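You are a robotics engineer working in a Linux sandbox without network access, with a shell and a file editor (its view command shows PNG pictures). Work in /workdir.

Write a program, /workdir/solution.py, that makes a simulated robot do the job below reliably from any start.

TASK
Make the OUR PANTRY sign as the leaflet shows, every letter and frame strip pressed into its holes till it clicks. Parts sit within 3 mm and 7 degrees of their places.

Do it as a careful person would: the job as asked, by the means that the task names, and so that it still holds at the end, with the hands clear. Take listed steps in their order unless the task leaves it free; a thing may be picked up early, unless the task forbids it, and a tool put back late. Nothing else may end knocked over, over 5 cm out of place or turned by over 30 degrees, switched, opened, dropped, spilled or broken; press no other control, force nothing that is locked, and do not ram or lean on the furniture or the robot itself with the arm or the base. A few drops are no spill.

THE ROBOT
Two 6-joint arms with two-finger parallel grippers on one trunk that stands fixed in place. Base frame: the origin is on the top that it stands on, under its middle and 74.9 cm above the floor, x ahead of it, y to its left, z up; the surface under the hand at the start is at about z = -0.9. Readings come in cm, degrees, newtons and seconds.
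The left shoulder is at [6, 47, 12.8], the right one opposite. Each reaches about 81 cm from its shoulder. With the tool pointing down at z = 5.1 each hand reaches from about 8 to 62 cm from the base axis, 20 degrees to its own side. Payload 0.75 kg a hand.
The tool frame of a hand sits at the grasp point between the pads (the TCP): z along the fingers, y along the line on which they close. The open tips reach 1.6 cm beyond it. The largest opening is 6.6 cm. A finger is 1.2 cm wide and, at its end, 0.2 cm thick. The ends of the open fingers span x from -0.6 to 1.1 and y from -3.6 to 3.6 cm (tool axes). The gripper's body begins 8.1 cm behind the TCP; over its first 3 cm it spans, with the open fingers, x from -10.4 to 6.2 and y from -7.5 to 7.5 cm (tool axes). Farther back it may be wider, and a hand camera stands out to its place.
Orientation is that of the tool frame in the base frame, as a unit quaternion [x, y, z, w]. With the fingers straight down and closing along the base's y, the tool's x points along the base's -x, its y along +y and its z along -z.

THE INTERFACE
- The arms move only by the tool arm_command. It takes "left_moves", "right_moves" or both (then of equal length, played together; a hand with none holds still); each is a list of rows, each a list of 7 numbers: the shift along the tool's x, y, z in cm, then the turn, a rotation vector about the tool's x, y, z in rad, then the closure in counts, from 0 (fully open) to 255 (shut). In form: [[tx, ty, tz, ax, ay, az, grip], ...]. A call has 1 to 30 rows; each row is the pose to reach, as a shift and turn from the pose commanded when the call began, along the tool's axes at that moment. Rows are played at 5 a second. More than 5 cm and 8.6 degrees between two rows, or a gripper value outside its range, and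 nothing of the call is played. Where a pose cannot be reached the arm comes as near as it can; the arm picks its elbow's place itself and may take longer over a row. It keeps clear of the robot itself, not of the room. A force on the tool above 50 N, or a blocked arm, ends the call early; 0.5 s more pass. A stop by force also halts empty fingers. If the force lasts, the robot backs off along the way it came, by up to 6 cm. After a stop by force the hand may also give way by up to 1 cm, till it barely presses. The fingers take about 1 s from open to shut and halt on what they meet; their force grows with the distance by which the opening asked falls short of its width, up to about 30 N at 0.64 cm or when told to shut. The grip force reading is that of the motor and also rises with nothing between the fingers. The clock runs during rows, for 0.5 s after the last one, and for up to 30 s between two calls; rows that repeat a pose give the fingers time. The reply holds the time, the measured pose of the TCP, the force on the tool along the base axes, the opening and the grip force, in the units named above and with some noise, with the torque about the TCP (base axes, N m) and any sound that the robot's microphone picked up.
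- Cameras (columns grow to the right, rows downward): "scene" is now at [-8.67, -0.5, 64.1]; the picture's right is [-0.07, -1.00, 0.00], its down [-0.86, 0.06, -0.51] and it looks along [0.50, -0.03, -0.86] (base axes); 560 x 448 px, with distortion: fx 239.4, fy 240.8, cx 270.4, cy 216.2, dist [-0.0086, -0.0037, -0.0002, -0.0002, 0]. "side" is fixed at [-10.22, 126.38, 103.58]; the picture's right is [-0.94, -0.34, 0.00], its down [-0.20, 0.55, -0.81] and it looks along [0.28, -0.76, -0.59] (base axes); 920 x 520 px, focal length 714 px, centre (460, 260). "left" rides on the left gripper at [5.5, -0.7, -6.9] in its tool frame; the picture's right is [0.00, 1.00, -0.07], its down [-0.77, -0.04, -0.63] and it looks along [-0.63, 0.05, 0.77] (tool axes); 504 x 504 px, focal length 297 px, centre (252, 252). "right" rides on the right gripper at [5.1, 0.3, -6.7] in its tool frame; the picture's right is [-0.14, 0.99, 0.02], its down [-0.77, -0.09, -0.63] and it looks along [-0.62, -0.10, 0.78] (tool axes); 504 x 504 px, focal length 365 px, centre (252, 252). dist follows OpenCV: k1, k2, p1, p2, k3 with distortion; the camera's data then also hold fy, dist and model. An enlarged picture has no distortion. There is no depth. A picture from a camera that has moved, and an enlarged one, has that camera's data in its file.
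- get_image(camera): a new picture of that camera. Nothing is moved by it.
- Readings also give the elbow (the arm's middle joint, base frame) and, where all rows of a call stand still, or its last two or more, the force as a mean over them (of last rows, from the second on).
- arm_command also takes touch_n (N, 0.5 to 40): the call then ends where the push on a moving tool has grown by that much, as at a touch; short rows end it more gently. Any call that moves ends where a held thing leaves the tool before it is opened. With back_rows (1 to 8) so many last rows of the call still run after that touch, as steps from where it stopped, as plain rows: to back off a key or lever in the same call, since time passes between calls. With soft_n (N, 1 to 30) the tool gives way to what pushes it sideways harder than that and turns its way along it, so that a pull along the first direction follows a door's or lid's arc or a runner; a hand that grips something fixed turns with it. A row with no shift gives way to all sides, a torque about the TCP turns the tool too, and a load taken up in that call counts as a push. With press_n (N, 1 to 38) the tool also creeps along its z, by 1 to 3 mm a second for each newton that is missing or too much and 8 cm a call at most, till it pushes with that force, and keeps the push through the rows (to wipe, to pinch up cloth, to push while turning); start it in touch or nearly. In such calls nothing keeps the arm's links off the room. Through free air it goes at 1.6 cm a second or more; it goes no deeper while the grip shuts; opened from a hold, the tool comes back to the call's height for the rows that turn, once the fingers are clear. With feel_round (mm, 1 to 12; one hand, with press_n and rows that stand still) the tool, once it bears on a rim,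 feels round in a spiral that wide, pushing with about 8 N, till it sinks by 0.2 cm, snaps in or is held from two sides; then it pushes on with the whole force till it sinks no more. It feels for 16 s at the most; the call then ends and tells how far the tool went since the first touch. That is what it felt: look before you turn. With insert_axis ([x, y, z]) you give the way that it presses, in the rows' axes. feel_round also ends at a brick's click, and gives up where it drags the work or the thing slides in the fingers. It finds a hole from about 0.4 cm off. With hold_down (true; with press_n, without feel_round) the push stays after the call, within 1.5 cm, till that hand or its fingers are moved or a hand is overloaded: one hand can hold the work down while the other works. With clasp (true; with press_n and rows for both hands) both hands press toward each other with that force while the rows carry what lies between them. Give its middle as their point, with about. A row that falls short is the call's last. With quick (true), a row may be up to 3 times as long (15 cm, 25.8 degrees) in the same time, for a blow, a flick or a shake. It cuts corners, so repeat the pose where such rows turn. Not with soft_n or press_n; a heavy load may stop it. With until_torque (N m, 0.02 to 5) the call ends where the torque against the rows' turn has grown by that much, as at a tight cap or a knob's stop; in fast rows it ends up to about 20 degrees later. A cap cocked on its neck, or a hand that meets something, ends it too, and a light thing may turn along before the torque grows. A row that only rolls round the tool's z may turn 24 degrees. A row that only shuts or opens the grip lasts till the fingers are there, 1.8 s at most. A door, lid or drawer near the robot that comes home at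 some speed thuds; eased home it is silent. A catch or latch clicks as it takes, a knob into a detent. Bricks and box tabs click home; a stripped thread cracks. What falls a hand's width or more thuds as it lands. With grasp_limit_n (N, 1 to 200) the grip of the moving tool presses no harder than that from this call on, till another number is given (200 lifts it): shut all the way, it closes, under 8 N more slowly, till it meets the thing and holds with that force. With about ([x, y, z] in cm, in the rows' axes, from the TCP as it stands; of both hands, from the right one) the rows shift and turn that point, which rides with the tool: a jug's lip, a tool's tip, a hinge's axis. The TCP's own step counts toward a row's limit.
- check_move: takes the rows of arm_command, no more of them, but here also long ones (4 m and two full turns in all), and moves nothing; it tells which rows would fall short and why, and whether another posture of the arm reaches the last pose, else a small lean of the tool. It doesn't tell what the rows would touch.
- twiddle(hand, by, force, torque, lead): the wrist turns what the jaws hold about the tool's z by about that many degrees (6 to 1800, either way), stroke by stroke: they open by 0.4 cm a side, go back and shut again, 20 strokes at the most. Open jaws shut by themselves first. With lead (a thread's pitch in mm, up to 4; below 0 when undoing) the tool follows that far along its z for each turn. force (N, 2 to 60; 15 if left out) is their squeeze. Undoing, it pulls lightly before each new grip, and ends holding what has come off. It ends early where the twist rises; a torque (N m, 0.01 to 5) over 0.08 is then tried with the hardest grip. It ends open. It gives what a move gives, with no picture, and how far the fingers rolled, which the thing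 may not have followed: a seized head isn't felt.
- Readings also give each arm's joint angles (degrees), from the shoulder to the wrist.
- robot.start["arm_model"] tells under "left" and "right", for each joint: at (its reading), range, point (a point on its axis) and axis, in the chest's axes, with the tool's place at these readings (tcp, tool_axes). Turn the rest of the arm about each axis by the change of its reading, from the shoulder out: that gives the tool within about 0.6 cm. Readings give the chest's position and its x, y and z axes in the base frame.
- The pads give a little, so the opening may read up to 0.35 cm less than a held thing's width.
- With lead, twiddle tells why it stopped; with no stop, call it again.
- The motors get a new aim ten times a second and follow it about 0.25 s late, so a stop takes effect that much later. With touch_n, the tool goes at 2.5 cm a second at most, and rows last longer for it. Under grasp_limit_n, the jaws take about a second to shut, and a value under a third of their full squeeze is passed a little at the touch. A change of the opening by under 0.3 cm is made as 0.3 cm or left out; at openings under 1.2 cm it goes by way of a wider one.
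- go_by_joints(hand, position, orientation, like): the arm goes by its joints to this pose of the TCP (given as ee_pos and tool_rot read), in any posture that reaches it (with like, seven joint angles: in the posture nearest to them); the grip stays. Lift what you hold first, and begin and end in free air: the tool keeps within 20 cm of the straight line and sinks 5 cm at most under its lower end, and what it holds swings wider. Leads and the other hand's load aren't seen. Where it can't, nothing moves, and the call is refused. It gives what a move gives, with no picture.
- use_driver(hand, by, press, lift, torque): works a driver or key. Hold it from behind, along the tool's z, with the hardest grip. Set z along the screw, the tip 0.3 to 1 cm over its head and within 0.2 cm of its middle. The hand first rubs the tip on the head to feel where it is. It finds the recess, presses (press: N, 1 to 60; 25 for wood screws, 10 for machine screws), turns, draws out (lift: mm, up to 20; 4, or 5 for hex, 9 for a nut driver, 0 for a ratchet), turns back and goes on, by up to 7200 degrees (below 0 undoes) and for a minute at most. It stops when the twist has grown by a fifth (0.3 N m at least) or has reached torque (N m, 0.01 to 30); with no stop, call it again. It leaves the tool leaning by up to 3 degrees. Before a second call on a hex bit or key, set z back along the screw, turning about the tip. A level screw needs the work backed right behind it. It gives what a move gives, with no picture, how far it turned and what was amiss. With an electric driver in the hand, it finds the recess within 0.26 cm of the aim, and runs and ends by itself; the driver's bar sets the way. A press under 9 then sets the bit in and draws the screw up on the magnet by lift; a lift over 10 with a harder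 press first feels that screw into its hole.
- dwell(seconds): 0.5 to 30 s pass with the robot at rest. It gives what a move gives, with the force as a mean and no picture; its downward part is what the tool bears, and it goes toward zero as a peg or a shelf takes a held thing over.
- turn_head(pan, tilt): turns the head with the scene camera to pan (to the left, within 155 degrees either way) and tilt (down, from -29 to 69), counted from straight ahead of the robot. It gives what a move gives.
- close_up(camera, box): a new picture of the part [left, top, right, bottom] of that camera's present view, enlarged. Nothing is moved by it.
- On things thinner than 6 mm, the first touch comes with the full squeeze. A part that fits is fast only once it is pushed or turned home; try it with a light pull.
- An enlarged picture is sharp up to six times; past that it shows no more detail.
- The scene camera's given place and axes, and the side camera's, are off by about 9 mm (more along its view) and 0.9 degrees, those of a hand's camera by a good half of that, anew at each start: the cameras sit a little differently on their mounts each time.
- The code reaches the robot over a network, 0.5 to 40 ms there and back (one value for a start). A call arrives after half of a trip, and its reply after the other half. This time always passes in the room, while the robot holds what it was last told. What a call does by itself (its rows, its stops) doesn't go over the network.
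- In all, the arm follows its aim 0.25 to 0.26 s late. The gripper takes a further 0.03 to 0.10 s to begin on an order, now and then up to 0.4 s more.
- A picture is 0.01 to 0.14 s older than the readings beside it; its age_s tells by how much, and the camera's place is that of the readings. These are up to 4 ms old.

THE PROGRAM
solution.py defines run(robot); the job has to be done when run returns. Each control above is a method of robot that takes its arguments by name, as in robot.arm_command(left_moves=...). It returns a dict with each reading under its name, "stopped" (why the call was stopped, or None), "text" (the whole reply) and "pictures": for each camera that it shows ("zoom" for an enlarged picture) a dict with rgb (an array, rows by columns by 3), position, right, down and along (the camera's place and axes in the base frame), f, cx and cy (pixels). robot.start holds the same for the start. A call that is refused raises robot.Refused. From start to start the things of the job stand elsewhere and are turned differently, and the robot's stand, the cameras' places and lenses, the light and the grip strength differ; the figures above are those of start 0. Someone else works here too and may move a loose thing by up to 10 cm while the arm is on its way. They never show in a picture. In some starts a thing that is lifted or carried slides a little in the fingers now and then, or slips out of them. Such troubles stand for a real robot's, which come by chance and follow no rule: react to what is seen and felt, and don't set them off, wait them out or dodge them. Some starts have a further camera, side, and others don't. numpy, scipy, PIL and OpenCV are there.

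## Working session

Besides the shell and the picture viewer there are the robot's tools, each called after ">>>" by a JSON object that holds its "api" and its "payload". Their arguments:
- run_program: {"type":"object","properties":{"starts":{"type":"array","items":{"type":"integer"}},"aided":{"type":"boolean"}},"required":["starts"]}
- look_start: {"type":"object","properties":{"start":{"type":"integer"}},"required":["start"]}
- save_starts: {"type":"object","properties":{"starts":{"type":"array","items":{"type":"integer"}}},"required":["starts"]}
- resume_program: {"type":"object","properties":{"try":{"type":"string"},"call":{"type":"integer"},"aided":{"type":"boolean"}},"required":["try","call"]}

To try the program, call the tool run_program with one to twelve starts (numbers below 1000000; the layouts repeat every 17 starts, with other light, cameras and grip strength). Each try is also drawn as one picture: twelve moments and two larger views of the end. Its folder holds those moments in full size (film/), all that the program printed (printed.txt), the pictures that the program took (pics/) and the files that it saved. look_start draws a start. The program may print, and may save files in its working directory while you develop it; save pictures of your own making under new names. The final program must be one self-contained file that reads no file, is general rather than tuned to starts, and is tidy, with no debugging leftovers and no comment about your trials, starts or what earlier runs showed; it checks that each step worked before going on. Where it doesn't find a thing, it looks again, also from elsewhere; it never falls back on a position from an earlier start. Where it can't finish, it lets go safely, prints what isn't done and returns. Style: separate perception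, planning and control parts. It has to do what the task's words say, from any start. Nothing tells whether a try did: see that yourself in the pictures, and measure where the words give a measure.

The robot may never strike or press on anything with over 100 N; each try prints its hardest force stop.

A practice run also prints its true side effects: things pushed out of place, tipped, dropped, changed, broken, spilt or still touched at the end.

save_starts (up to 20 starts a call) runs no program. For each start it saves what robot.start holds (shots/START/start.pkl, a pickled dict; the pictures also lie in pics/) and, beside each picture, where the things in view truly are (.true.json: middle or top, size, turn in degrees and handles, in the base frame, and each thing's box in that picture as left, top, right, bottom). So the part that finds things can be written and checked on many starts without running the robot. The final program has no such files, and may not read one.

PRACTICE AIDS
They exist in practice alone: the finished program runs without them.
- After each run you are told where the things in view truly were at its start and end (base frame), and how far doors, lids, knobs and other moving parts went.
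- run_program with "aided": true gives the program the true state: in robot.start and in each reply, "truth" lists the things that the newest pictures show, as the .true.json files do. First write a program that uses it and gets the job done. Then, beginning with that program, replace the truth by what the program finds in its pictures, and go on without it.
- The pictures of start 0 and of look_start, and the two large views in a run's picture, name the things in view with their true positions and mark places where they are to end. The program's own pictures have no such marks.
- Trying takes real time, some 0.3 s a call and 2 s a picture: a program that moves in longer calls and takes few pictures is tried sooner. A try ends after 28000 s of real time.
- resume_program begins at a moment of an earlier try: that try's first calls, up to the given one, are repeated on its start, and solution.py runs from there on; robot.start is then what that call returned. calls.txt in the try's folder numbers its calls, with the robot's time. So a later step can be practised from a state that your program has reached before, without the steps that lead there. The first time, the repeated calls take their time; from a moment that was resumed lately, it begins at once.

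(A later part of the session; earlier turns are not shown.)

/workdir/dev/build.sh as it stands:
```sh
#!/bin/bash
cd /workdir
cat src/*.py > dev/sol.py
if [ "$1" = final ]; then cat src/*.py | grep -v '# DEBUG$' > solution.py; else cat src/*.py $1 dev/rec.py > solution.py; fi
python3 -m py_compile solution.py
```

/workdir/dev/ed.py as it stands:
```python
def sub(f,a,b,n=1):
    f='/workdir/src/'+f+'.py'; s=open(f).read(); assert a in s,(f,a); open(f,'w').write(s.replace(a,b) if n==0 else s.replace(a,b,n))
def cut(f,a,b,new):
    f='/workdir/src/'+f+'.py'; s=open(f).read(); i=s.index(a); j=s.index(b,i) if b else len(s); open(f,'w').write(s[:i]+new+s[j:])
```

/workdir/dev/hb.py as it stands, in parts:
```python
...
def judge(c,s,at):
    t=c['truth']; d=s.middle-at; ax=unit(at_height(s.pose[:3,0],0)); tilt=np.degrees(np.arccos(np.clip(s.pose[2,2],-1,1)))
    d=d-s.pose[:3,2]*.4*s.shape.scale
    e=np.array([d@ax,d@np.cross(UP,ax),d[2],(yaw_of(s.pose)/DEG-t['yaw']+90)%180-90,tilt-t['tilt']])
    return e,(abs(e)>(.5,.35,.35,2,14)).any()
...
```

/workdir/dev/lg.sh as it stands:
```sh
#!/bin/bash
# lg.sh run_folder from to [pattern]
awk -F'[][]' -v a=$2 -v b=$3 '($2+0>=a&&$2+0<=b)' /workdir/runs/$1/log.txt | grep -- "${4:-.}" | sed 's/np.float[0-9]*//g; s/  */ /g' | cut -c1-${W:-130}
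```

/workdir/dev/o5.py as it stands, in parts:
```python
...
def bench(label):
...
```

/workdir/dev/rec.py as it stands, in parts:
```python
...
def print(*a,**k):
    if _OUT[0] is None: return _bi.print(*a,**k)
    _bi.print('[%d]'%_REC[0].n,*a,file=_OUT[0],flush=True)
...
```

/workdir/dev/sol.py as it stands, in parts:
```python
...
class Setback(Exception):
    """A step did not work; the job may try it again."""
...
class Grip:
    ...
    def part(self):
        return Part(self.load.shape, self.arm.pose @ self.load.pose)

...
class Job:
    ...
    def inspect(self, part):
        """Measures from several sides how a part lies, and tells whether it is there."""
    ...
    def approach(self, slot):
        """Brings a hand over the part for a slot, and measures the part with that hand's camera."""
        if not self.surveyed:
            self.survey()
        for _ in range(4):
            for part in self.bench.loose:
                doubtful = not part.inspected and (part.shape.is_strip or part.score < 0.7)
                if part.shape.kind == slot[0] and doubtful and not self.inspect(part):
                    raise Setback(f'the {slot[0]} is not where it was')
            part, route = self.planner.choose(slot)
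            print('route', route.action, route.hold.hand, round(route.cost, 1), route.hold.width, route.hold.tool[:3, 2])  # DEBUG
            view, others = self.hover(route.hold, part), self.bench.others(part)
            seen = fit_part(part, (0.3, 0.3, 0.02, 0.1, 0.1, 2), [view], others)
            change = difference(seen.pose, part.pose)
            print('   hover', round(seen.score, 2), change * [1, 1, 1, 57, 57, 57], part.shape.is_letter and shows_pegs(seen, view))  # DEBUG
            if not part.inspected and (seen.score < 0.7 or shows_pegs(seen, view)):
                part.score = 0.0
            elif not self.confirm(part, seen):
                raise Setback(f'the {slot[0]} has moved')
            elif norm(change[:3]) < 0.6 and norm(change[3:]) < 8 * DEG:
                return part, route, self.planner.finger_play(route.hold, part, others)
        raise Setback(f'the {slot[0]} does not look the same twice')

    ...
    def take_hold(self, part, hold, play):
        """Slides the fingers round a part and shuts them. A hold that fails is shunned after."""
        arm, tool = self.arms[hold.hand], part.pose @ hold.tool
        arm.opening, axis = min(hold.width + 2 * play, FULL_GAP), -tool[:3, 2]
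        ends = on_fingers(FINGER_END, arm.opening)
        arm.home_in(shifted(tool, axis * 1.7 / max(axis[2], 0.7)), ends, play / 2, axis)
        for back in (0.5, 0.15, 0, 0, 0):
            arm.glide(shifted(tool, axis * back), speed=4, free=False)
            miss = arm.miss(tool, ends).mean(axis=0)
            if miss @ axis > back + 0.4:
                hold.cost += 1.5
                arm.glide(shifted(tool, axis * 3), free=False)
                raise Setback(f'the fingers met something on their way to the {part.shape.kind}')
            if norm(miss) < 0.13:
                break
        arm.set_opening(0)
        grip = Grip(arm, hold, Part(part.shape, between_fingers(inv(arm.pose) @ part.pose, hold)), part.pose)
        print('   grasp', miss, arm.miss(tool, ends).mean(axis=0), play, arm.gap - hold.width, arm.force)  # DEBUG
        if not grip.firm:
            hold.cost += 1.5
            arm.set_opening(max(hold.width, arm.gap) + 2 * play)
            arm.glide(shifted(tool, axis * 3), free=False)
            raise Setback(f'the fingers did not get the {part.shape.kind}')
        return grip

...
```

```bash
cd /workdir/dev; sed -i "s/(yaw_of(s.pose)\/DEG-t\['yaw'\]+90)%180-90/(yaw_of(s.pose)\/DEG-t['yaw']+45)%90-45/; s/    p=P\[0\]; /    p=min(P,key=lambda p:norm(p.middle[:2]-c['mid'][:2])); /" hb.py; (python3 hb.py 0 > h0.txt 2>&1 &); python3 hb.py 1 > h1.txt 2>&1; sleep 3; cat h0.txt h1.txt; python3 -c "
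from hb import *
for c in C:
    if c['run'] in('19_76','19_75','19_72'): print(c['run'],c['i'],c['truth']['centre'],c['truth']['tilt'],c['mid'])
"; W=170 ./lg.sh 019_start76 370 470 'sides\|stock\|Setb\|hover\|grasp'
```

```text
47 cases 19 s rms [0.16 0.06 0.05 0.44 0.17]
19_73:437 s tilt 90 0.7 [ -0.02  -0.     0.19 -14.53  19.53] BAD
19_73:494 s tilt 90 0.72 [ -0.05   0.07   0.17 -14.52  17.36] BAD
19_73:520 s tilt 90 0.74 [  0.03   0.09   0.16 -14.55  18.3 ] BAD
19_75:459 l tilt 90 0.61 [ -0.9    1.4    2.4    0.26 -68.58] BAD
19_83:547 s tilt 90 0.99 [ 0.01  0.04  0.09  3.84 -0.  ] BAD
47 cases 23 s rms [0.17 0.06 0.05 0.51 0.3 ]
19_72 400 [36.3, -27.7, 1.7] 0 [ 35.77 -27.8    2.01]
19_72 406 [37.5, -36.5, 1.7] 0 [ 36.9  -36.67   1.97]
19_72 434 [39.9, -10.4, 1.7] 97 [ 39.69 -10.62   1.85]
19_72 530 [36.9, -32.1, 1.7] 0 [ 36.33 -32.24   1.99]
19_72 536 [38.1, -41.0, 1.7] 0 [ 37.54 -41.17   1.83]
19_72 670 [28.5, -3.9, 1.9] 90 [27.87 -3.99  2.25]
19_75 424 [38.7, -43.6, 1.8] 0 [ 38.42 -43.57   2.11]
19_75 430 [37.1, -35.2, 1.8] 0 [ 36.7  -35.11   2.23]
19_75 459 [32.7, -27.3, 0.7] 90 [ 31.75 -26.39   2.09]
19_76 349 [36.1, -33.8, 1.2] 0 [ 35.87 -33.62   1.55]
19_76 355 [33.5, -25.9, 1.2] 0 [ 33.2  -25.7    1.61]
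19_76 386 [35.8, 0.9, 1.9] 0 [35.37  1.17  2.25]
[375] stock l[35.4 1.2]0.90 s[36.6 -7.4]0.96 s[ 37.1 -37.5]0.99 l[ 33.2 -25.7]1.00
[380] sides long strip 1.0 [ 33.21 -25.7 1.61] [0. 0. 1.] 2 [ 33.19 -25.69 1.62]
[386] sides long strip 0.47 [35.75 1.53 -0.08] [ 0. -0.65 0.76] 2 [35.37 1.17 2.25]
[386] Setback: the long strip is not where it was
[392] stock l[35.4 1.2]0.91 s[36.6 -7.4]0.93 s[ 37.1 -37.5]0.99 l[ 33.2 -25.7]1.00
[397] sides long strip 1.0 [ 33.21 -25.7 1.61] [ 0. -0. 1.] 2 [ 33.19 -25.69 1.62]
[403] sides long strip 0.56 [35.3 1.1 2.44] [-0. 0.77 -0.64] 2 [35.36 1.21 2.27]
[403] Setback: no hand can bring a long strip to its place
[409] stock l[35.4 1.1]0.90 s[36.6 -7.4]0.93 s[ 37.1 -37.5]0.98 l[ 33.2 -25.7]1.00
[414] sides long strip 1.0 [ 33.21 -25.69 1.61] [-0. -0. 1.] 2 [ 33.19 -25.7 1.61]
[420] sides long strip 0.36 [34.97 1.65 1.61] [-0. -0. 1.] 2 [35.36 1.15 2.29]
[420] Setback: the long strip is not where it was
[426] stock s[36.6 -7.4]0.90 s[ 37.1 -37.5]0.99 l[34.7 0.7]0.81 l[ 33.2 -25.7]1.00
[431] sides long strip 1.0 [ 33.21 -25.7 1.61] [ 0. -0. 1.] 2 [ 33.19 -25.7 1.61]
[437] sides long strip 0.5 [34.96 0.87 1.16] [ 0. -0.47 0.88] 2 [34.66 0.71 1.69]
[437] Setback: the long strip is not where it was
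[443] stock l[34.3 4.2]0.79 s[36.5 -7.4]0.92 s[ 37.1 -37.5]0.98 l[ 33.2 -25.7]1.00
[448] sides long strip 0.98 [ 33.21 -25.69 1.61] [-0. 0. 1.] 2 [ 33.19 -25.69 1.62]
[454] sides long strip 0.49 [32.81 3.45 4.14] [ 0.02 -0.59 0.81] 2 [34.31 4.21 1.74]
[454] Setback: the long strip is not where it was
```

```bash
cd /workdir/dev; cat > f1.py <<'E'
from ed import *
sub('60_job','''            for part in self.bench.loose:
                doubtful = not part.inspected and (part.shape.is_strip or part.score < 0.7)
                if part.shape.kind == slot[0] and doubtful and not self.inspect(part):
                    raise Setback(f'the {slot[0]} is not where it was')
''','''            for part in list(self.bench.loose):
                doubtful = not part.inspected and (part.shape.is_strip or part.score < 0.7)
                if part.shape.kind == slot[0] and doubtful and not self.inspect(part):
                    self.bench.loose.remove(part)
                    self.surveyed = False
''')
sub('60_job','for back in (0.5, 0.15, 0, 0, 0):','for back in (0.9, 0.45, 0.15, 0, 0, 0):')
E
python3 f1.py; ./build.sh; cat o6.py; cat sum.py
```

```text
from rp import *
import time
np.set_printoptions(precision=2)
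for n in sys.argv[1:]:
    R=Run(n); b=R.bench; i=R.calls('stock')[0]; i=[j for j,c in piclist(R.L,1,i+1) if c=='scene'][-1]; middle,left,right=[R.view(j) for j in (i-2,i-1,i)]; t0=time.time()
    tiles = [(view, (x, y), 12) for x in (20, 43) for view, y in ((left, 41), (left, 19), (middle, 0), (right, -19), (right, -41))]
    take_stock(b,tiles); F=b.loose; k=99; out=[]
    for j,p in enumerate(F):
        kk=p.shape.kind.lower(); T=[t for t in R.L[0][2]['truth'] if t['name'].startswith(kk[:5] if len(kk)>1 else kk+'-')]
        t=min(T,key=lambda t:norm(p.middle[:2]-t['centre'][:2])); d=norm(p.middle[:2]-t['centre'][:2]); dy=abs((yaw_of(p.pose)/DEG-t['yaw']+90*('short' in kk)+90)%(360//len(p.shape.symmetries))-90)
        out.append('%s%s%.2f%s'%('*'*(j>=k),p.shape.kind[0],p.score,'' if d<1 and dy<6 else '(!%.1f %d)'%(d,dy)))
    print(n,len(F),' '.join(out),'%.0fs'%(time.time()-t0))
import sys,re,glob,itertools
for d in sorted(sum([glob.glob('/workdir/runs/%03d_*'%int(a)) for a in sys.argv[1:]],[])):
    out=[];sb=[]
    for l in open(d+'/log.txt'):
        if '=====' in l: out.append(' '+l.split("'")[1][0])
        elif 'CAL' in l: out.append('cal %.2f'%float(l.split(']')[2].split()[2]))
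        elif ' down 0.7' in l: out.append('.')
        elif ' feel ' in l: out.append('f' if ' 0.25 [' in l else 'F')
        elif ' seated ' in l: out.append('^')
        elif 'route set' in l: out.append('_')
        elif 'offered' in l: out.append('=')
        elif 'Setback' in l: sb.append((l.split()[0],l.split('Setback: ')[1].strip())); out.append('!')
        elif 'Not done' in l or 'Traceback' in l: out.append(' '+l.strip()[:60])
        elif '!!' in l and 'snap' not in l: sb.append((l.split()[0],l.split('!!')[1].strip()[:70]))
    ck=[float(l.split()[-1]) for l in open(d+'/log.txt') if '] check' in l]
    print(d.split('/')[-1],''.join(out),'check %.2f'%min(ck) if ck else '')
    if sb: print('     ','; '.join('%s %s%s'%(g[0][0],k,' x%d'%len(g) if len(g)>1 else '') for k,g in ((k,list(g)) for k,g in itertools.groupby(sb,lambda x:x[1])))[:700])
```

```bash
cd /workdir/dev; sed -i 's/(x, y), 12) for x in (20, 43) for view, y in ((left, 41), (left, 19), (middle, 0), (right, -19), (right, -41))/(x, y), 13) for x in (19, 43) for view, y in ((left, 44), (left, 20), (middle, 0), (right, -20), (right, -44))/' o6.py; (python3 o6.py 18_52 18_54 18_57 18_59 18_60 18_61 18_62 16_17 16_19 > h0.txt 2>&1 &); python3 o6.py 18_63 18_64 18_65 18_66 18_67 16_21 16_22 16_24 16_23 > h1.txt 2>&1; sleep 10; cat h0.txt h1.txt
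```

```text
18_52 13 l1.00 l1.00 s1.00 s1.00 Y0.98 T0.95 U0.95 O0.94 R0.90 N0.90 A0.88 R0.88 P0.90 56s
18_54 13 l1.00 l1.00 s1.00 s1.00 Y0.97 O0.96 T0.95 U0.94 N0.91 R0.88 A0.87 R0.83 P0.90 49s
18_57 13 l1.00 l0.96 s1.00 s1.00 N0.97 A0.96 O0.96 U0.96 T0.95 Y0.95 R0.90 R0.89 P0.92 50s
18_59 13 l1.00 l1.00 s1.00 s0.89(!1.4 0) Y0.98 T0.95 U0.95 O0.94 A0.88 N0.88 R0.88 R0.86 P0.90 51s
18_60 13 l1.00 l1.00 s1.00 s0.96(!1.3 0) Y0.99 U0.96 O0.95 T0.94 N0.89 A0.89 R0.87 R0.87 P0.91 48s
18_61 13 l1.00(!1.2 0) l1.00(!1.2 0) s1.00(!1.2 0) s0.96(!2.1 1) Y0.98 U0.95 T0.94 O0.92 N0.90 R0.89 R0.88 A0.88 P0.90 47s
18_62 13 l1.00 l1.00 s1.00 s0.99(!1.4 0) O0.96 N0.96 Y0.96 U0.96 T0.95 R0.90 R0.89 A0.88 P0.92 47s
16_17 13 l1.00 l1.00 s1.00 s1.00 Y0.97 T0.97 U0.96 O0.95 N0.94 R0.88 A0.88 R0.88 P0.92 50s
16_19 13 l1.00 l1.00 s1.00 s1.00 Y0.96 N0.95 U0.95 O0.95 T0.95 R0.90 R0.89 A0.87 P0.93 52s
18_63 13 l1.00 l0.93 s1.00 s1.00 Y0.98 U0.94 T0.93 O0.92 A0.88 N0.88 R0.86 R0.84 P0.90 52s
18_64 13 l1.00 l1.00 s1.00 s0.96 Y0.99 U0.95 T0.94 O0.93 N0.90 A0.89 R0.88 R0.87 P0.91 48s
18_65 13 l1.00 l1.00 s1.00 s1.00 Y0.98 U0.97 O0.95 T0.95 A0.89 R0.89 N0.88 R0.86 P0.90 51s
18_66 13 l1.00 l1.00 s1.00 s0.97(!1.2 0) Y0.98 U0.96 T0.94 N0.94 O0.92 R0.89 A0.87 R0.84 P0.91 56s
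18_67 13 l1.00 l1.00 s1.00 s0.88 N0.98 U0.95 O0.95 T0.95 R0.91 R0.88 A0.88 P0.92 Y0.81 56s
16_21 13 l1.00 l1.00 s1.00 s1.00 Y0.97 U0.96 T0.95 O0.94 N0.89 A0.88 R0.88 R0.86 P0.90 56s
16_22 13 l1.00 l1.00 s1.00 s1.00 Y0.98 U0.95 T0.95 O0.93 N0.89 R0.89 A0.88 R0.86 P0.89 56s
16_24 13 l1.00 l1.00 s1.00 s1.00 N0.98 A0.96 U0.96 T0.95 O0.94 Y0.93 R0.90 R0.87 P0.92 55s
16_23 13 l1.00 l0.90 s1.00 s1.00 N0.97 U0.97 Y0.96 A0.95 T0.95 O0.95 R0.90 R0.89 P0.92 50s
```

```bash
cd /workdir; dev/build.sh final; cat > dev/lint.py <<'E'
import ast,re,collections
s=open('/workdir/solution.py').read(); t=ast.parse(s); w=collections.Counter(re.findall(r'\w+',re.sub(r'""".*?"""','',s,flags=re.S)))
for n in ast.walk(t):
    if isinstance(n,(ast.FunctionDef,ast.ClassDef)) and w[n.name]<2 and not n.name.startswith('__'): print('unused def',n.name)
    if isinstance(n,(ast.Import,ast.ImportFrom)):
        for a in n.names:
            if w[a.asname or a.name]<2: print('unused import',a.name)
    if isinstance(n,ast.Attribute) and isinstance(n.ctx,ast.Store) and len(re.findall(r'\.'+n.attr+r'\b',s))<2: print('unused attr',n.attr)
    if isinstance(n,ast.FunctionDef):
        st={x.id for x in ast.walk(n) if isinstance(x,ast.Name) and isinstance(x.ctx,ast.Store)}|{a.arg for a in n.args.args}
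        ld={x.id for x in ast.walk(n) if isinstance(x,ast.Name) and isinstance(x.ctx,ast.Load)}
        u=st-ld-{'_','self'}
        if u: print(n.name,'unused local',u)
for n in t.body:
    if isinstance(n,ast.Assign):
        for x in ast.walk(n.targets[0]):
            if isinstance(x,ast.Name) and w[x.id]<2: print('unused const',x.id)
print([ (i+1,len(l)) for i,l in enumerate(s.split('\n')) if len(l)>120], len(s.split('\n')), s.count('print('), 'DEBUG' in s)
E
python3 dev/lint.py; cat src/00*; cut -c1-130 src/10* | head -20; cat src/20*
```

```text
edges_from unused local {'up'}
[(1089, 124), (1094, 121), (1143, 121), (1196, 121), (1318, 121), (1421, 124), (1437, 121), (1458, 121), (1459, 121), (2069, 122), (2081, 123)] 2348 2 False
"""Builds the OUR PANTRY sign with two arms.

Parts of the file: geometry, the kit, the robot's model, perception, planning, control, the job.
Lengths are in cm, forces in N and angles in rad; a pose is a 4 x 4 matrix in the base frame.
"""
import itertools
from collections import Counter
from dataclasses import dataclass, replace

import cv2
import numpy as np
from scipy.ndimage import maximum_filter
from scipy.optimize import least_squares
from scipy.spatial import ConvexHull, cKDTree
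from scipy.spatial.transform import Rotation

# ======================================================================================
# Geometry
# ======================================================================================

DEG = np.pi / 180
UP = np.array([0.0, 0.0, 1.0])
DOWN = np.diag([-1.0, 1.0, -1.0])  # fingers straight down, camera looking ahead
norm = np.linalg.norm
inv = np.linalg.inv


def rot_x(angle):
    c, s = np.cos(angle), np.sin(angle)
    return np.array([[1, 0, 0], [0, c, -s], [0, s, c]])


def rot_y(angle):
    c, s = np.cos(angle), np.sin(angle)
    return np.array([[c, 0, s], [0, 1, 0], [-s, 0, c]])


def rot_z(angle):
    c, s = np.cos(angle), np.sin(angle)
    return np.array([[c, -s, 0], [s, c, 0], [0, 0, 1]])


def make_pose(rotation=None, position=(0, 0, 0)):
    pose = np.eye(4)
    pose[:3, 3] = position
    if rotation is not None:
        pose[:3, :3] = rotation
    return pose


def shifted(pose, shift):
    return make_pose(pose[:3, :3], pose[:3, 3] + shift)


def from_vector(vector):
    """Pose from a shift and a rotation vector."""
    return make_pose(cv2.Rodrigues(np.array(vector[3:6], float))[0], vector[:3])


def to_vector(pose):
    return np.r_[pose[:3, 3], Rotation.from_matrix(pose[:3, :3]).as_rotvec()]


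def nudged(pose, vector):
    """The pose shifted, and turned about its own origin, along the base axes."""
    step = from_vector(vector)
    return make_pose(step[:3, :3] @ pose[:3, :3], pose[:3, 3] + step[:3, 3])


def difference(pose, reference):
    """The vector that nudges the reference onto the pose."""
    return to_vector(make_pose(pose[:3, :3] @ reference[:3, :3].T, pose[:3, 3] - reference[:3, 3]))


def transform(pose, points):
    return np.asarray(points, float) @ pose[:3, :3].T + pose[:3, 3]


def at_height(points, z):
    points = np.asarray(points, float)
    return np.concatenate([points[..., :2], np.full(points.shape[:-1] + (1,), z)], axis=-1)


def unit(vectors):
    return vectors / np.maximum(norm(vectors, axis=-1, keepdims=True), 1e-12)


def grid(*axes):
    return np.stack(np.meshgrid(*axes, indexing='ij'), axis=-1).reshape(-1, len(axes))


def yaw_of(pose):
    return np.arctan2(pose[1, 0], pose[0, 0])


def angle_between(a, b):
    return np.arccos(np.clip(unit(a) @ unit(b), -1, 1))


def turn_onto(a, b):
    """The least rotation that takes one direction onto another."""
    return Rotation.align_vectors([b], [a])[0].as_matrix()


def distance_to_segment(points, a, b):
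    along = np.clip((points - a) @ (b - a) / max((b - a) @ (b - a), 1e-9), 0, 1)
    return norm(points - a - along[..., None] * (b - a), axis=-1)


def sample(image, pixels):
    """Interpolated values of an image at an array of (column, row) places."""
    flat = np.clip(pixels, -1e4, 1e4).astype(np.float32).reshape(-1, 2)
    rows = np.pad(flat, ((0, -len(flat) % 256 + 256), (0, 0))).reshape(-1, 256, 2)
    values = cv2.remap(image, rows, None, cv2.INTER_LINEAR, borderMode=cv2.BORDER_REPLICATE)
    return values.reshape(-1, *image.shape[2:])[:len(flat)].reshape(pixels.shape[:-1] + image.shape[2:])


class Setback(Exception):
    """A step did not work; the job may try it again."""


# ======================================================================================
# The kit, at its nominal size. Its true size is measured at every start.
# ======================================================================================

LETTER_OUTLINES = {
    'O': [[(2.09, 0), (1.99, -0.82), (1.71, -1.47), (1.28, -1.98), (0.67, -2.28), (0.02, -2.36),
           (-0.72, -2.27), (-1.33, -1.94), (-1.66, -1.55), (-1.97, -0.9), (-2.09, -0.04), (-2.01, 0.79),
           (-1.73, 1.46), (-1.35, 1.95), (-0.7, 2.26), (-0.03, 2.35), (0.71, 2.26), (1.31, 1.94),
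           (1.7, 1.49), (2, 0.79)],
          [(1.01, 0.07), (0.89, -0.77), (0.52, -1.27), (-0.02, -1.41), (-0.51, -1.29), (-0.86, -0.8),
           (-1.01, -0.06), (-0.9, 0.76), (-0.52, 1.26), (-0.06, 1.39), (0.53, 1.26), (0.89, 0.76)]],
    'U': [[(-2.04, 2.34), (-0.85, 2.33), (-0.84, -0.56), (-0.71, -1.08), (-0.38, -1.31), (0.27, -1.35),
           (0.67, -1.08), (0.84, -0.63), (0.84, 2.33), (2.04, 2.34), (2.04, -0.8), (1.83, -1.45),
           (1.45, -1.89), (0.84, -2.22), (0.03, -2.34), (-0.74, -2.26), (-1.42, -2.02), (-1.84, -1.48),
           (-2.04, -0.86)]],
    'R': [[(-2.05, 2.19), (0.5, 2.2), (1.18, 2), (1.62, 1.56), (1.8, 0.79), (1.56, 0.04), (0.96, -0.43),
           (2.05, -2.18), (0.8, -2.2), (-0.15, -0.62), (-0.93, -0.62), (-0.93, -2.18), (-2.04, -2.18)],
          [(-0.93, 1.31), (0.24, 1.3), (0.6, 1.1), (0.64, 0.61), (0.3, 0.3), (-0.93, 0.3)]],
    'P': [[(-1.92, 2.25), (0.52, 2.26), (1.31, 2.05), (1.72, 1.54), (1.94, 0.78), (1.71, -0.05),
           (1.18, -0.55), (0.57, -0.76), (-0.73, -0.76), (-0.77, -2.25), (-1.93, -2.27)],
# ======================================================================================
# The robot's model
# ======================================================================================

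HANDS = ('left', 'right')
SIDES = {'left': 1, 'right': -1}
FULL_GAP = 6.6
FINGER_END = np.array([0.37, 0.0, 1.6])  # middle of the shut fingers' end, in the tool frame
# The head's post with its foot, and the arms' stands: both ends and the radius of each.
TRUNK = [((0, 0, 0), (0, 0, 7), 4.8), ((0, 0, 7), (-10, 0, 58), 3.0),
         ((6, 47, 0), (6, 47, 12), 10.0), ((6, -47, 0), (6, -47, 12), 10.0)]


def on_robot_plate(points):
    """Whether points lie on the plates under the arms' stands or under the head's post."""
    x, y = points[..., 0], abs(points[..., 1])
    return (x < 18) & (y > 34) & (y < 60) | (x < 8) & (y < 8)


def other_hand(hand):
    return HANDS[hand == HANDS[0]]


def finger_section(back):
    """Corners (x, y outward from the pad, z) of a finger, so far back from its end:
    outer near, inner near, inner far and outer far, as the hand's camera sees them."""
    near, far = 0.87 + 0.193 * back, -0.13 - 0.358 * back
    inner, outer = 0.098 * back - 0.015, 0.14 + 0.461 * back
    return at_height([(near, outer), (near, inner), (far, inner), (far, outer)], FINGER_END[2] - back)


def on_fingers(points, gap):
    """Points of one finger, placed on both fingers in the tool frame."""
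    return [(points + (0, gap / 2, 0)) * (1, side, 1) for side in (-1, 1)]


def hand_balls(tool, gap=FULL_GAP):
    """Balls (x, y, z, radius) round the rail, the camera, the housing, the wrist and the roots of the fingers."""
    balls = [(x, y, -9.6, 1.9) for x in (-1.7, 1.7) for y in (-5.9, -3, 0, 3, 5.9)]
    balls += [(6.3, 0, -7.8, 2.2), (-7.9, 0, -10.6, 3.1), (-4.5, 0, -12, 2.0)]
    balls += [(0, 0, -13, 3.8), (0, 0, -17, 3.8), (0, 0, -21.6, 4.2)]
    balls += [(x, side * (gap / 2 + y), z, radius) for side in (-1, 1)
              for x, y, z, radius in ((-0.3, 1.9, -6, 2.3), (0, 1.1, -2.7, 1.6))]
    balls = np.array(balls)
    return np.column_stack([transform(tool, balls[:, :3]), balls[:, 3]])


def ball_gap(balls, others):
    """The least gap between two sets of balls."""
    centres = norm(balls[..., :, None, :3] - others[..., None, :, :3], axis=-1)
    return (centres - balls[..., :, None, 3] - others[..., None, :, 3]).min(axis=(-1, -2))


class Kinematics:
    """One arm: its joints as read, and the corrections that give the true places of tool and camera."""

    def __init__(self, start, hand):
        model = start['arm_model'][hand]
        self.hand, self.side = hand, SIDES[hand]
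        self._used = [k for k, (low, high) in enumerate(model['range']) if high > low]
        points = np.array(model['point'])[self._used] + start['chest position']
        axes = np.array(model['axis'])[self._used]
        tool = make_pose(np.transpose(model['tool_axes']), start[hand + '_ee_pos'])
        self.shoulder, elbow, wrist = points[1], points[2], points[4]
        self.lengths = norm(np.diff([self.shoulder, elbow, wrist, tool[:3, 3]], axis=0), axis=1)
        self._signs = np.sign([axes[0, 2], 1, 1, axes[3] @ (wrist - elbow), 1, axes[5] @ tool[:3, 2]])
        upper_arm = elbow - self.shoulder
        self._crank = np.arctan2(np.cross(axes[1], UP) @ upper_arm, upper_arm[2]) - model['at'][self._used[1]] * DEG
        self.limits = np.sort(np.array(model['range'])[self._used] * self._signs[:, None] * DEG, axis=1)
        self.stated_mount = from_vector(to_vector(inv(tool) @ stated_pose(start['pictures'][hand])))
        self.set_errors(np.zeros(len(ARM_ERROR_SPREAD)))

    def set_errors(self, errors):
        self.offsets, self.give = errors[:6], errors[6:10]
        self.mount = self.stated_mount @ from_vector(errors[10:16])
        self.stand = shifted(from_vector(np.r_[errors[16:], 0]), self.shoulder) @ make_pose(position=-self.shoulder)

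    def chain(self, q):
        """Places of shoulder, elbow, wrist and TCP, the joints' axes and the tool's rotation."""
        base = rot_z(q[0])
        elbow = self.shoulder + base @ rot_y(q[1] + self._crank)[:, 2] * self.lengths[0]
        forearm = base @ rot_y(q[1] + q[2]) @ rot_z(q[3])
        wrist = elbow + forearm[:, 2] * self.lengths[1]
        tool = forearm @ rot_y(q[4]) @ rot_z(q[5])
        places = np.array([self.shoulder, elbow, wrist, wrist + tool[:, 2] * self.lengths[2]])
        return places, np.array([UP, base[:, 1], base[:, 1], forearm[:, 2], forearm[:, 1], tool[:, 2]]), tool

    def forward(self, q):
        places, _, rotation = self.chain(q)
        return make_pose(rotation, places[3])

    def jacobian(self, q, point=None):
        places, axes, _ = self.chain(q)
        point = places[3] if point is None else point
        return np.vstack([np.cross(axes, point - places[[0, 0, 1, 2, 2, 2]]).T, axes.T])

    def balls(self, q, gap=FULL_GAP):
        """Balls round the hand and the forearm."""
        (_, elbow, wrist, point), _, rotation = self.chain(q + self._error(q))
        forearm = np.column_stack([transform(self.stand, np.linspace(wrist, elbow, 8)[1:]), np.full(7, 4.8)])
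        return np.vstack([hand_balls(self.stand @ make_pose(rotation, point), gap), forearm])

    def inverse(self, pose):
        """Joints for a pose, with the elbow up and the wrist bent down; None if out of reach."""
        upper, lower, tool = self.lengths
        wrist = pose[:3, 3] - tool * pose[:3, 2] - self.shoulder
        cosine = (wrist @ wrist - upper ** 2 - lower ** 2) / (2 * upper * lower)
        if abs(cosine) >= 1:
            return None
        bend, turn = np.arccos(cosine), np.arctan2(wrist[1], wrist[0])
        lift = np.arccos(wrist[2] / norm(wrist)) - np.arctan2(lower * np.sin(bend), upper + lower * cosine)
        rest = (rot_z(turn) @ rot_y(lift + bend)).T @ pose[:3, :3]
        return np.array([turn, lift - self._crank, bend + self._crank, np.arctan2(rest[1, 2], rest[0, 2]),
                         np.arccos(np.clip(rest[2, 2], -1, 1)), np.arctan2(rest[2, 1], -rest[2, 0])])

    def joints_in(self, reply):
        """The joints as read, refined by the finer reading of the tool's pose."""
        q = np.array(reply[self.hand + '_joint angles'])[self._used] * self._signs * DEG
        read = make_pose(Rotation.from_quat(reply[self.hand + '_tool_rot']).as_matrix(), reply[self.hand + '_ee_pos'])
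        weights = np.repeat([0.04, 0.8], 3)
        rows = np.vstack([self.jacobian(q) * weights[:, None], np.eye(6)])
        return q + np.linalg.lstsq(rows, np.r_[difference(read, self.forward(q)) * weights, np.zeros(6)])[0]

    def load(self, q):
        """The share of its greatest gravity load that each joint bears."""
        (shoulder, elbow, wrist, _), axes, tool = self.chain(q)
        hand = tool[:, 2]
        forearm = 0.85 * unit(wrist - elbow) + 0.15 * hand
        arm = 0.65 * unit(elbow - shoulder) + 0.35 * forearm
        levers = np.array([UP, arm, forearm, hand, hand, UP])
        return levers[:, 0] * axes[:, 1] - levers[:, 1] * axes[:, 0]

    def _error(self, q):
        return self.offsets + np.r_[0, self.give, 0] * self.load(q)

    def tool_pose(self, q):
        """Where the tool truly is when the joints read q."""
        return self.stand @ self.forward(q + self._error(q))

    def joints_for(self, pose, margin=5 * DEG):
        """The readings at which the tool truly has this pose; None unless it is within reach by the margin."""
        true = self.inverse(inv(self.stand) @ pose)
        if true is None:
            return None
        q = true - self._error(true - self._error(true))
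        inside = np.all(q > self.limits[:, 0] + margin) and np.all(q < self.limits[:, 1] - margin)
        return q if inside and q[2] - self._crank > 4 * margin and q[4] > 3 * margin else None


def stated_pose(picture):
    """A camera's pose as its picture gives it: x to the right, y down, z along the view."""
    left, _, right = np.linalg.svd(np.column_stack([picture['right'], picture['down'], picture['along']]))
    return make_pose(left @ right, picture['position'])


ARM_ERROR_SPREAD = np.concatenate([
    np.radians([1, 1, 1, 2, 2, 5]),  # the joints' zeros
    np.radians([0.7] * 4),  # the give of four joints under load
    [0.4, 0.4, 0.8], np.radians([0.5] * 3),  # the shift and turn of the camera on its bracket
    [0.1] * 3, np.radians([0.5] * 2)])  # the shift and tilt of the arm's stand
```

```bash
cd /workdir; cat src/30*; cut -c1-125 src/10* | tail -22
```

```text
# ======================================================================================
# Perception
# ======================================================================================

class View:
    """An undistorted picture with its camera's pose, the doubt (slack) about that pose,
    and a mask of where the robot is in the way."""

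    def __init__(self, picture, pose, slack=0.04):
        self.rgb = np.asarray(picture['rgb'], np.float32)
        self.size, self._shades = np.array(self.rgb.shape[1::-1]), {}
        self.f, self.centre = picture['f'], np.array([picture['cx'], picture['cy']]) - 0.5
        self.pose, self.stated, self.slack = pose, stated_pose(picture), slack
        self.covered = np.zeros(self.rgb.shape[:2], np.uint8)

    @property
    def eye(self):
        return self.pose[:3, 3]

    def project(self, points, camera=None):
        camera = self.pose if camera is None else camera
        local = (points - camera[:3, 3]) @ camera[:3, :3]
        return local[..., :2] / np.maximum(local[..., 2:], 0.05) * self.f + self.centre

    def on_plane(self, pixels, z, camera=None):
        camera = self.pose if camera is None else camera
        rays = at_height((pixels - self.centre) / self.f, 1) @ camera[:3, :3].T
        return camera[:3, 3] + rays * (z - camera[2, 3]) / np.minimum(rays[..., 2:], -1e-3)

    def pixels_per_cm(self, points):
        return self.f / np.maximum((points - self.eye) @ self.pose[:3, 2], 1.0)

    def cover(self, points):
        """Marks the convex body with these corners as being in the way."""
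        depths = (points - self.eye) @ self.pose[:3, 2:3] - 0.3
        ahead = depths[:, 0] > 0
        if ahead.any():
            shares = depths[ahead, None] / (depths[ahead, None] - depths[~ahead])
            cuts = points[ahead, None] + shares * (points[~ahead] - points[ahead, None])
            pixels = self.project(np.vstack([points[ahead], *cuts]))
            cv2.fillConvexPoly(self.covered, cv2.convexHull(np.int32(pixels.round())), 1)

    def cover_balls(self, balls):
        surface = unit(grid(*[(-1.0, 0.0, 1.0)] * 3))
        for ball in balls:
            self.cover(ball[:3] + surface * (1.1 * ball[3] + 0.3))

    def grey(self, shade=lightness):
        if shade not in self._shades:
            self._shades[shade] = shade(cv2.GaussianBlur(self.rgb, (0, 0), 0.7))
        return self._shades[shade]

    def shows(self, pixels, border=3):
        inside = np.all((pixels > border) & (pixels < self.size - 1 - border), axis=-1)
        return inside & (sample(self.covered, pixels) == 0)


def finger_hulls(gap, margin):
    """Corners of the two fingers in the tool frame, grown by the margin except at their pads."""
    growth = margin * np.array([(1, 1, 1), (1, -0.3, 1), (-1, -0.3, 1), (-1, 1, 1)])
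    return on_fingers(np.vstack([finger_section(0) + growth, finger_section(7.5) * (1.3, 1.3, 1)
                                 + growth - [(0, 0, 0), (0, 0.5, 0), (0, 0.5, 0), (0, 0, 0)]]), gap)


def find_spots(view):
    """Middles of the small dark ellipses on a light ground."""
    grey = view.grey()
    ground = cv2.morphologyEx(grey, cv2.MORPH_CLOSE, np.ones((51, 51), np.uint8))
    count, labels, stats, middles = cv2.connectedComponentsWithStats(np.uint8(grey < 0.68 * ground), connectivity=4)
    turns = np.arange(32) * np.pi / 16
    rays, spots = np.arange(32), []
    for label in range(1, count):
        x, y, width, height, area = stats[label]
        if area < 5 or max(width, height) > 60 or not view.shows(middles[label], max(width, height) / 2 + 3):
            continue
        rows, columns = np.nonzero(labels[y:y + height, x:x + width] == label)
        spread, axes = np.linalg.eigh(np.cov(columns, rows, bias=True) + np.eye(2) / 12)
        radii = 2 * np.sqrt(spread)
        if area < 0.8 * np.pi * radii.prod() or radii[1] > 3.5 * radii[0]:
            continue
        rim = np.column_stack([np.cos(turns), np.sin(turns)]) @ (axes * radii) @ axes.T
        reach = rim + 3 * unit(rim)
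        profiles = sample(grey, middles[label] + reach[:, None] * np.linspace(0, 1, 24)[:, None])
        light = np.median(profiles[:, -1])
        level = (light + profiles.min(axis=1)) / 2
        step = np.argmax(profiles > level[:, None], axis=1)
        if np.mean((profiles[:, -1] > 0.7 * light) & (step > 0)) < 0.9 or profiles.min() > 0.64 * light:
            continue
        inner, outer = profiles[rays, step - 1], profiles[rays, step]
        crossing = (step - 1 + (level - inner) / (outer - inner + 1e-6)) / 23
        outline = (middles[label] + reach * crossing[:, None])[step > 0]
        spots.append(cv2.fitEllipse(np.float32(outline))[0])
    return np.reshape(spots, (-1, 2))


@dataclass
class SignSight:
    """A camera's pose in the frame of the nominal sign, with its covariance and the holes that gave it."""
    camera: np.ndarray
    covariance: np.ndarray
    count: int


def hole_pairings(points, holes, count=6):
    """The likeliest ways to lay the points (complex numbers) onto the pattern of holes."""
    tree = cKDTree(np.column_stack([holes.real, holes.imag]))
    first, second = np.nonzero(~np.eye(len(holes), dtype=bool))
    pairs = [(i, j) for i, j in itertools.combinations(range(len(points)), 2) if 5 < abs(points[i] - points[j]) < 16]
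    found = []
    for i, j in pairs[::len(pairs) // 40 + 1]:
        factors = (holes[second] - holes[first]) / (points[j] - points[i])
        keep = abs(abs(factors) - 1) < 0.2
        laid = (points - points[i]) * factors[keep, None] + holes[first[keep], None]
        misses, nearest = tree.query(np.stack([laid.real, laid.imag], axis=-1))
        merit = np.exp(-(misses / 0.35) ** 2).sum(axis=1)
        if len(merit):
            found.append((merit.max(), misses[merit.argmax()], nearest[merit.argmax()]))
    return [entry[1:] for entry in sorted(found, key=lambda entry: -entry[0])[:count]]


def sight_sign(view, z, scale, holes=SIGN_HOLES, least=10):
    """Recognises the sign by its pattern of holes, wherever it lies near the height z."""
    spots, best = find_spots(view), None
    if len(spots) < least:
        return None
    flat = view.on_plane(spots, z) / scale
    tree = cKDTree(holes)
    lens = np.array([[view.f, 0, view.centre[0]], [0, view.f, view.centre[1]], [0, 0, 1]])
    for misses, nearest in hole_pairings(flat[:, 0] + 1j * flat[:, 1], holes[:, 0] + 1j * holes[:, 1]):
        for tolerance in (0.5, 0.5, 0.3, 0.15, 0.1):
            used = misses < tolerance
            if len(set(nearest[used])) < 6:
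                break
            matched, pixels = holes[nearest[used]], spots[used]
            _, turn, shift = cv2.solvePnP(matched, pixels, lens, None, flags=cv2.SOLVEPNP_SQPNP)
            camera = inv(from_vector(np.r_[shift.ravel(), turn.ravel()]))
            misses, nearest = tree.query(view.on_plane(spots, 0, camera))
        else:
            level = angle_between(camera[2, :3], view.pose[2, :3]) < 12 * DEG
            if level and len(matched) >= least and (best is None or len(matched) > len(best[1])):
                best = camera, matched, pixels
    if best is None:
        return None
    camera, matched, pixels = best
    fit = least_squares(lambda x: (view.project(matched, camera @ from_vector(x)) - pixels).ravel() / 0.15,
                        np.zeros(6), loss='soft_l1')
    return SignSight(camera @ from_vector(fit.x), inv(fit.jac.T @ fit.jac), len(matched))


def steepest_rise(grey, pixels, normals, reach):
    """How far along each normal the picture brightens most, within the reach in pixels."""
    steps = np.arange(-reach, reach + 0.1, 0.5)
    slopes = np.gradient(sample(grey, pixels[:, None] + steps[:, None] * normals[:, None]), axis=1)
    best, rows = slopes[:, 1:-1].argmax(axis=1) + 1, np.arange(len(pixels))
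    before, peak, after = (slopes[rows, best + k] for k in (-1, 0, 1))
    return steps[best] + np.clip(0.25 * (before - after) / (before - 2 * peak + after - 1e-9), -0.5, 0.5)


def find_finger_ends(views, gap, mount):
    """The ends of the two open fingers in the frame of the hand's camera, from pictures taken with it."""
    view = views[0]
    grey = np.log(np.mean([each.grey() for each in views], axis=0) + 60)
    end = finger_section(0)
    lines = [(finger_section(2.5)[0], end[0], 14), (end[1], end[2], 8), (end[2], finger_section(3.5)[2], 14)]
    points = np.vstack([np.linspace(a, b, count + 2)[1:-1] for a, b, count in lines])
    ahead = points + np.vstack([np.tile(0.001 * (b - a), (count, 1)) for a, b, count in lines])
    sides = np.repeat([-1, 1], len(points))[:, None]
    points, ahead = np.vstack(on_fingers(points, gap)), np.vstack(on_fingers(ahead, gap))
    normals = unit(view.project(ahead, mount) - view.project(points, mount))[:, ::-1] * (-1, 1) * sides
    shifts = grid(np.arange(-1.2, 1.21, 0.08), np.arange(-1.2, 1.21, 0.08), np.arange(-2.1, 2.11, 0.15))
    pixels = view.project(transform(inv(mount), points) - shifts[:, None], np.eye(4))
    soft = cv2.GaussianBlur(grey, (0, 0), 2)
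    contrast = np.minimum(sample(soft, pixels + 2 * normals) - sample(soft, pixels - 2 * normals), 0.6)
    change = np.r_[shifts[contrast.sum(axis=1).argmax()], 0, 0, 0]
    for reach in (6, 3, 2):
        pixels = view.project(points, mount @ from_vector(change))
        edges = pixels + normals * steepest_rise(np.exp(grey), pixels, normals, reach)[:, None]

        def misfit(x):
            return np.r_[((view.project(points, mount @ from_vector(x)) - edges) * normals).sum(axis=1) / 0.3,
                         x / ARM_ERROR_SPREAD[10:16]]
        change = least_squares(misfit, change, loss='soft_l1', x_scale='jac').x
    return transform(inv(mount @ from_vector(change)), on_fingers(FINGER_END, gap))


def whitened(sight, camera, scale, slack):
    """How far a camera's pose over the sign is from what it saw, in standard deviations."""
    miss = to_vector(inv(sight.camera) @ make_pose(camera[:3, :3], camera[:3, 3] / scale))
    covariance = sight.covariance + np.diag(np.repeat([slack, slack / 20], 3) ** 2)
    return np.linalg.solve(np.linalg.cholesky(covariance), miss)


def calibrate(sign, scene_camera, scene_sights, arms):
    """Solves for the sign's pose and scale, the scene camera's pose and the errors of the arms.

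    Each arm comes as (kinematics, [(joints, sight), ...], finger ends as its camera sees them);
    the kinematics are corrected in place."""
    spread = np.r_[10, 10, 3, 1, 0.1, 1, 1, 2, [DEG] * 3, np.tile(ARM_ERROR_SPREAD, len(arms))]

    def unpack(x):
        x = x * spread
        for (kinematics, _, _), errors in zip(arms, x[11:].reshape(len(arms), len(ARM_ERROR_SPREAD))):
            kinematics.set_errors(errors)
        return nudged(sign, np.r_[x[:3], 0, 0, x[3]]), 1 + x[4], scene_camera @ from_vector(x[5:11])

    def misfit(x):
        pose, scale, camera = unpack(x)
        to_sign = inv(pose)
        terms = [x] + [whitened(sight, to_sign @ camera, scale, 0.005) for sight in scene_sights]
        for kinematics, sights, finger_ends in arms:
            terms += [whitened(sight, to_sign @ kinematics.tool_pose(q) @ kinematics.mount, scale, 0.025)
                      for q, sight in sights]
            terms.append((transform(kinematics.mount, finger_ends) - on_fingers(FINGER_END, FULL_GAP)).ravel() / 0.03)
        return np.concatenate(terms)

    fit = least_squares(misfit, np.zeros(len(spread)), max_nfev=8)
    fit = least_squares(misfit, fit.x, loss='soft_l1', f_scale=2.0, max_nfev=8)
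    return (*unpack(fit.x), np.sqrt(np.mean(fit.fun[len(spread):] ** 2)))


    'T': [[(-2, 2.31), (2.01, 2.32), (1.96, 1.36), (0.59, 1.36), (0.59, -2.32), (-0.59, -2.31),
           (-0.59, 1.36), (-1.96, 1.36)]],
    'Y': [[(-2.04, 2.27), (-0.9, 2.26), (-0.01, 0.64), (0.9, 2.26), (2.04, 2.26), (0.55, -0.4),
           (0.55, -2.26), (-0.55, -2.23), (-0.55, -0.42)]],
}
LETTER_PEGS = {
    'O': [(-1.1, 1.6), (1.1, -1.61)], 'U': [(-1.16, -1.68), (1.64, 1.92)],
    'R': [(-1.66, 1.82), (1.34, -1.78)], 'P': [(-1.52, -1.83), (1.1, 1.67)],
    'A': [(-1.49, -1.89), (0.32, 1.91)], 'N': [(-1.55, 1.8), (1.56, -1.8)],
    'T': [(-1.59, 1.91), (0.21, -1.89)], 'Y': [(-1.39, 1.85), (0.16, -1.84)],
}
# Where parallel fingers hold each letter: middle (x, y), closing direction in degrees, width, and a cost.
LETTER_GRIPS = {
    'O': [(0, 0, 0, 4.18, 0), (0, 0, 90, 4.71, 0.2)],
    'U': [(0, 0.3, 0, 4.08, 0), (-1.44, 0.7, 0, 1.19, 1), (1.44, 0.7, 0, 1.19, 1)],
    'R': [(-0.12, 0.75, 0, 3.85, 0), (-1.45, 0, 90, 4.48, 0.5)],
    'P': [(0, 0.75, 0, 3.86, 0), (-1.3, 0, 90, 4.52, 0.5)],
    'A': [(-0.2, -1.68, 17.6, 3.89, 0), (0.2, -1.68, -17.6, 3.89, 0), (-0.77, 0, 90, 4.61, 0.4)],
    'N': [(0, 0.2, 0, 3.86, 0), (-1.35, 0, 90, 4.52, 0.5), (1.35, 0, 90, 4.52, 0.5)],
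    'T': [(0, 0, 90, 4.63, 0), (0, -0.3, 0, 1.18, 0.2)],
    'Y': [(0, -1.45, 0, 1.1, 0), (-0.72, 0, 90, 4.51, 0.6)],
}
```

```bash
cd /workdir; dev/build.sh; cp -r src dev/src_v6
```

```text
(no output)
```

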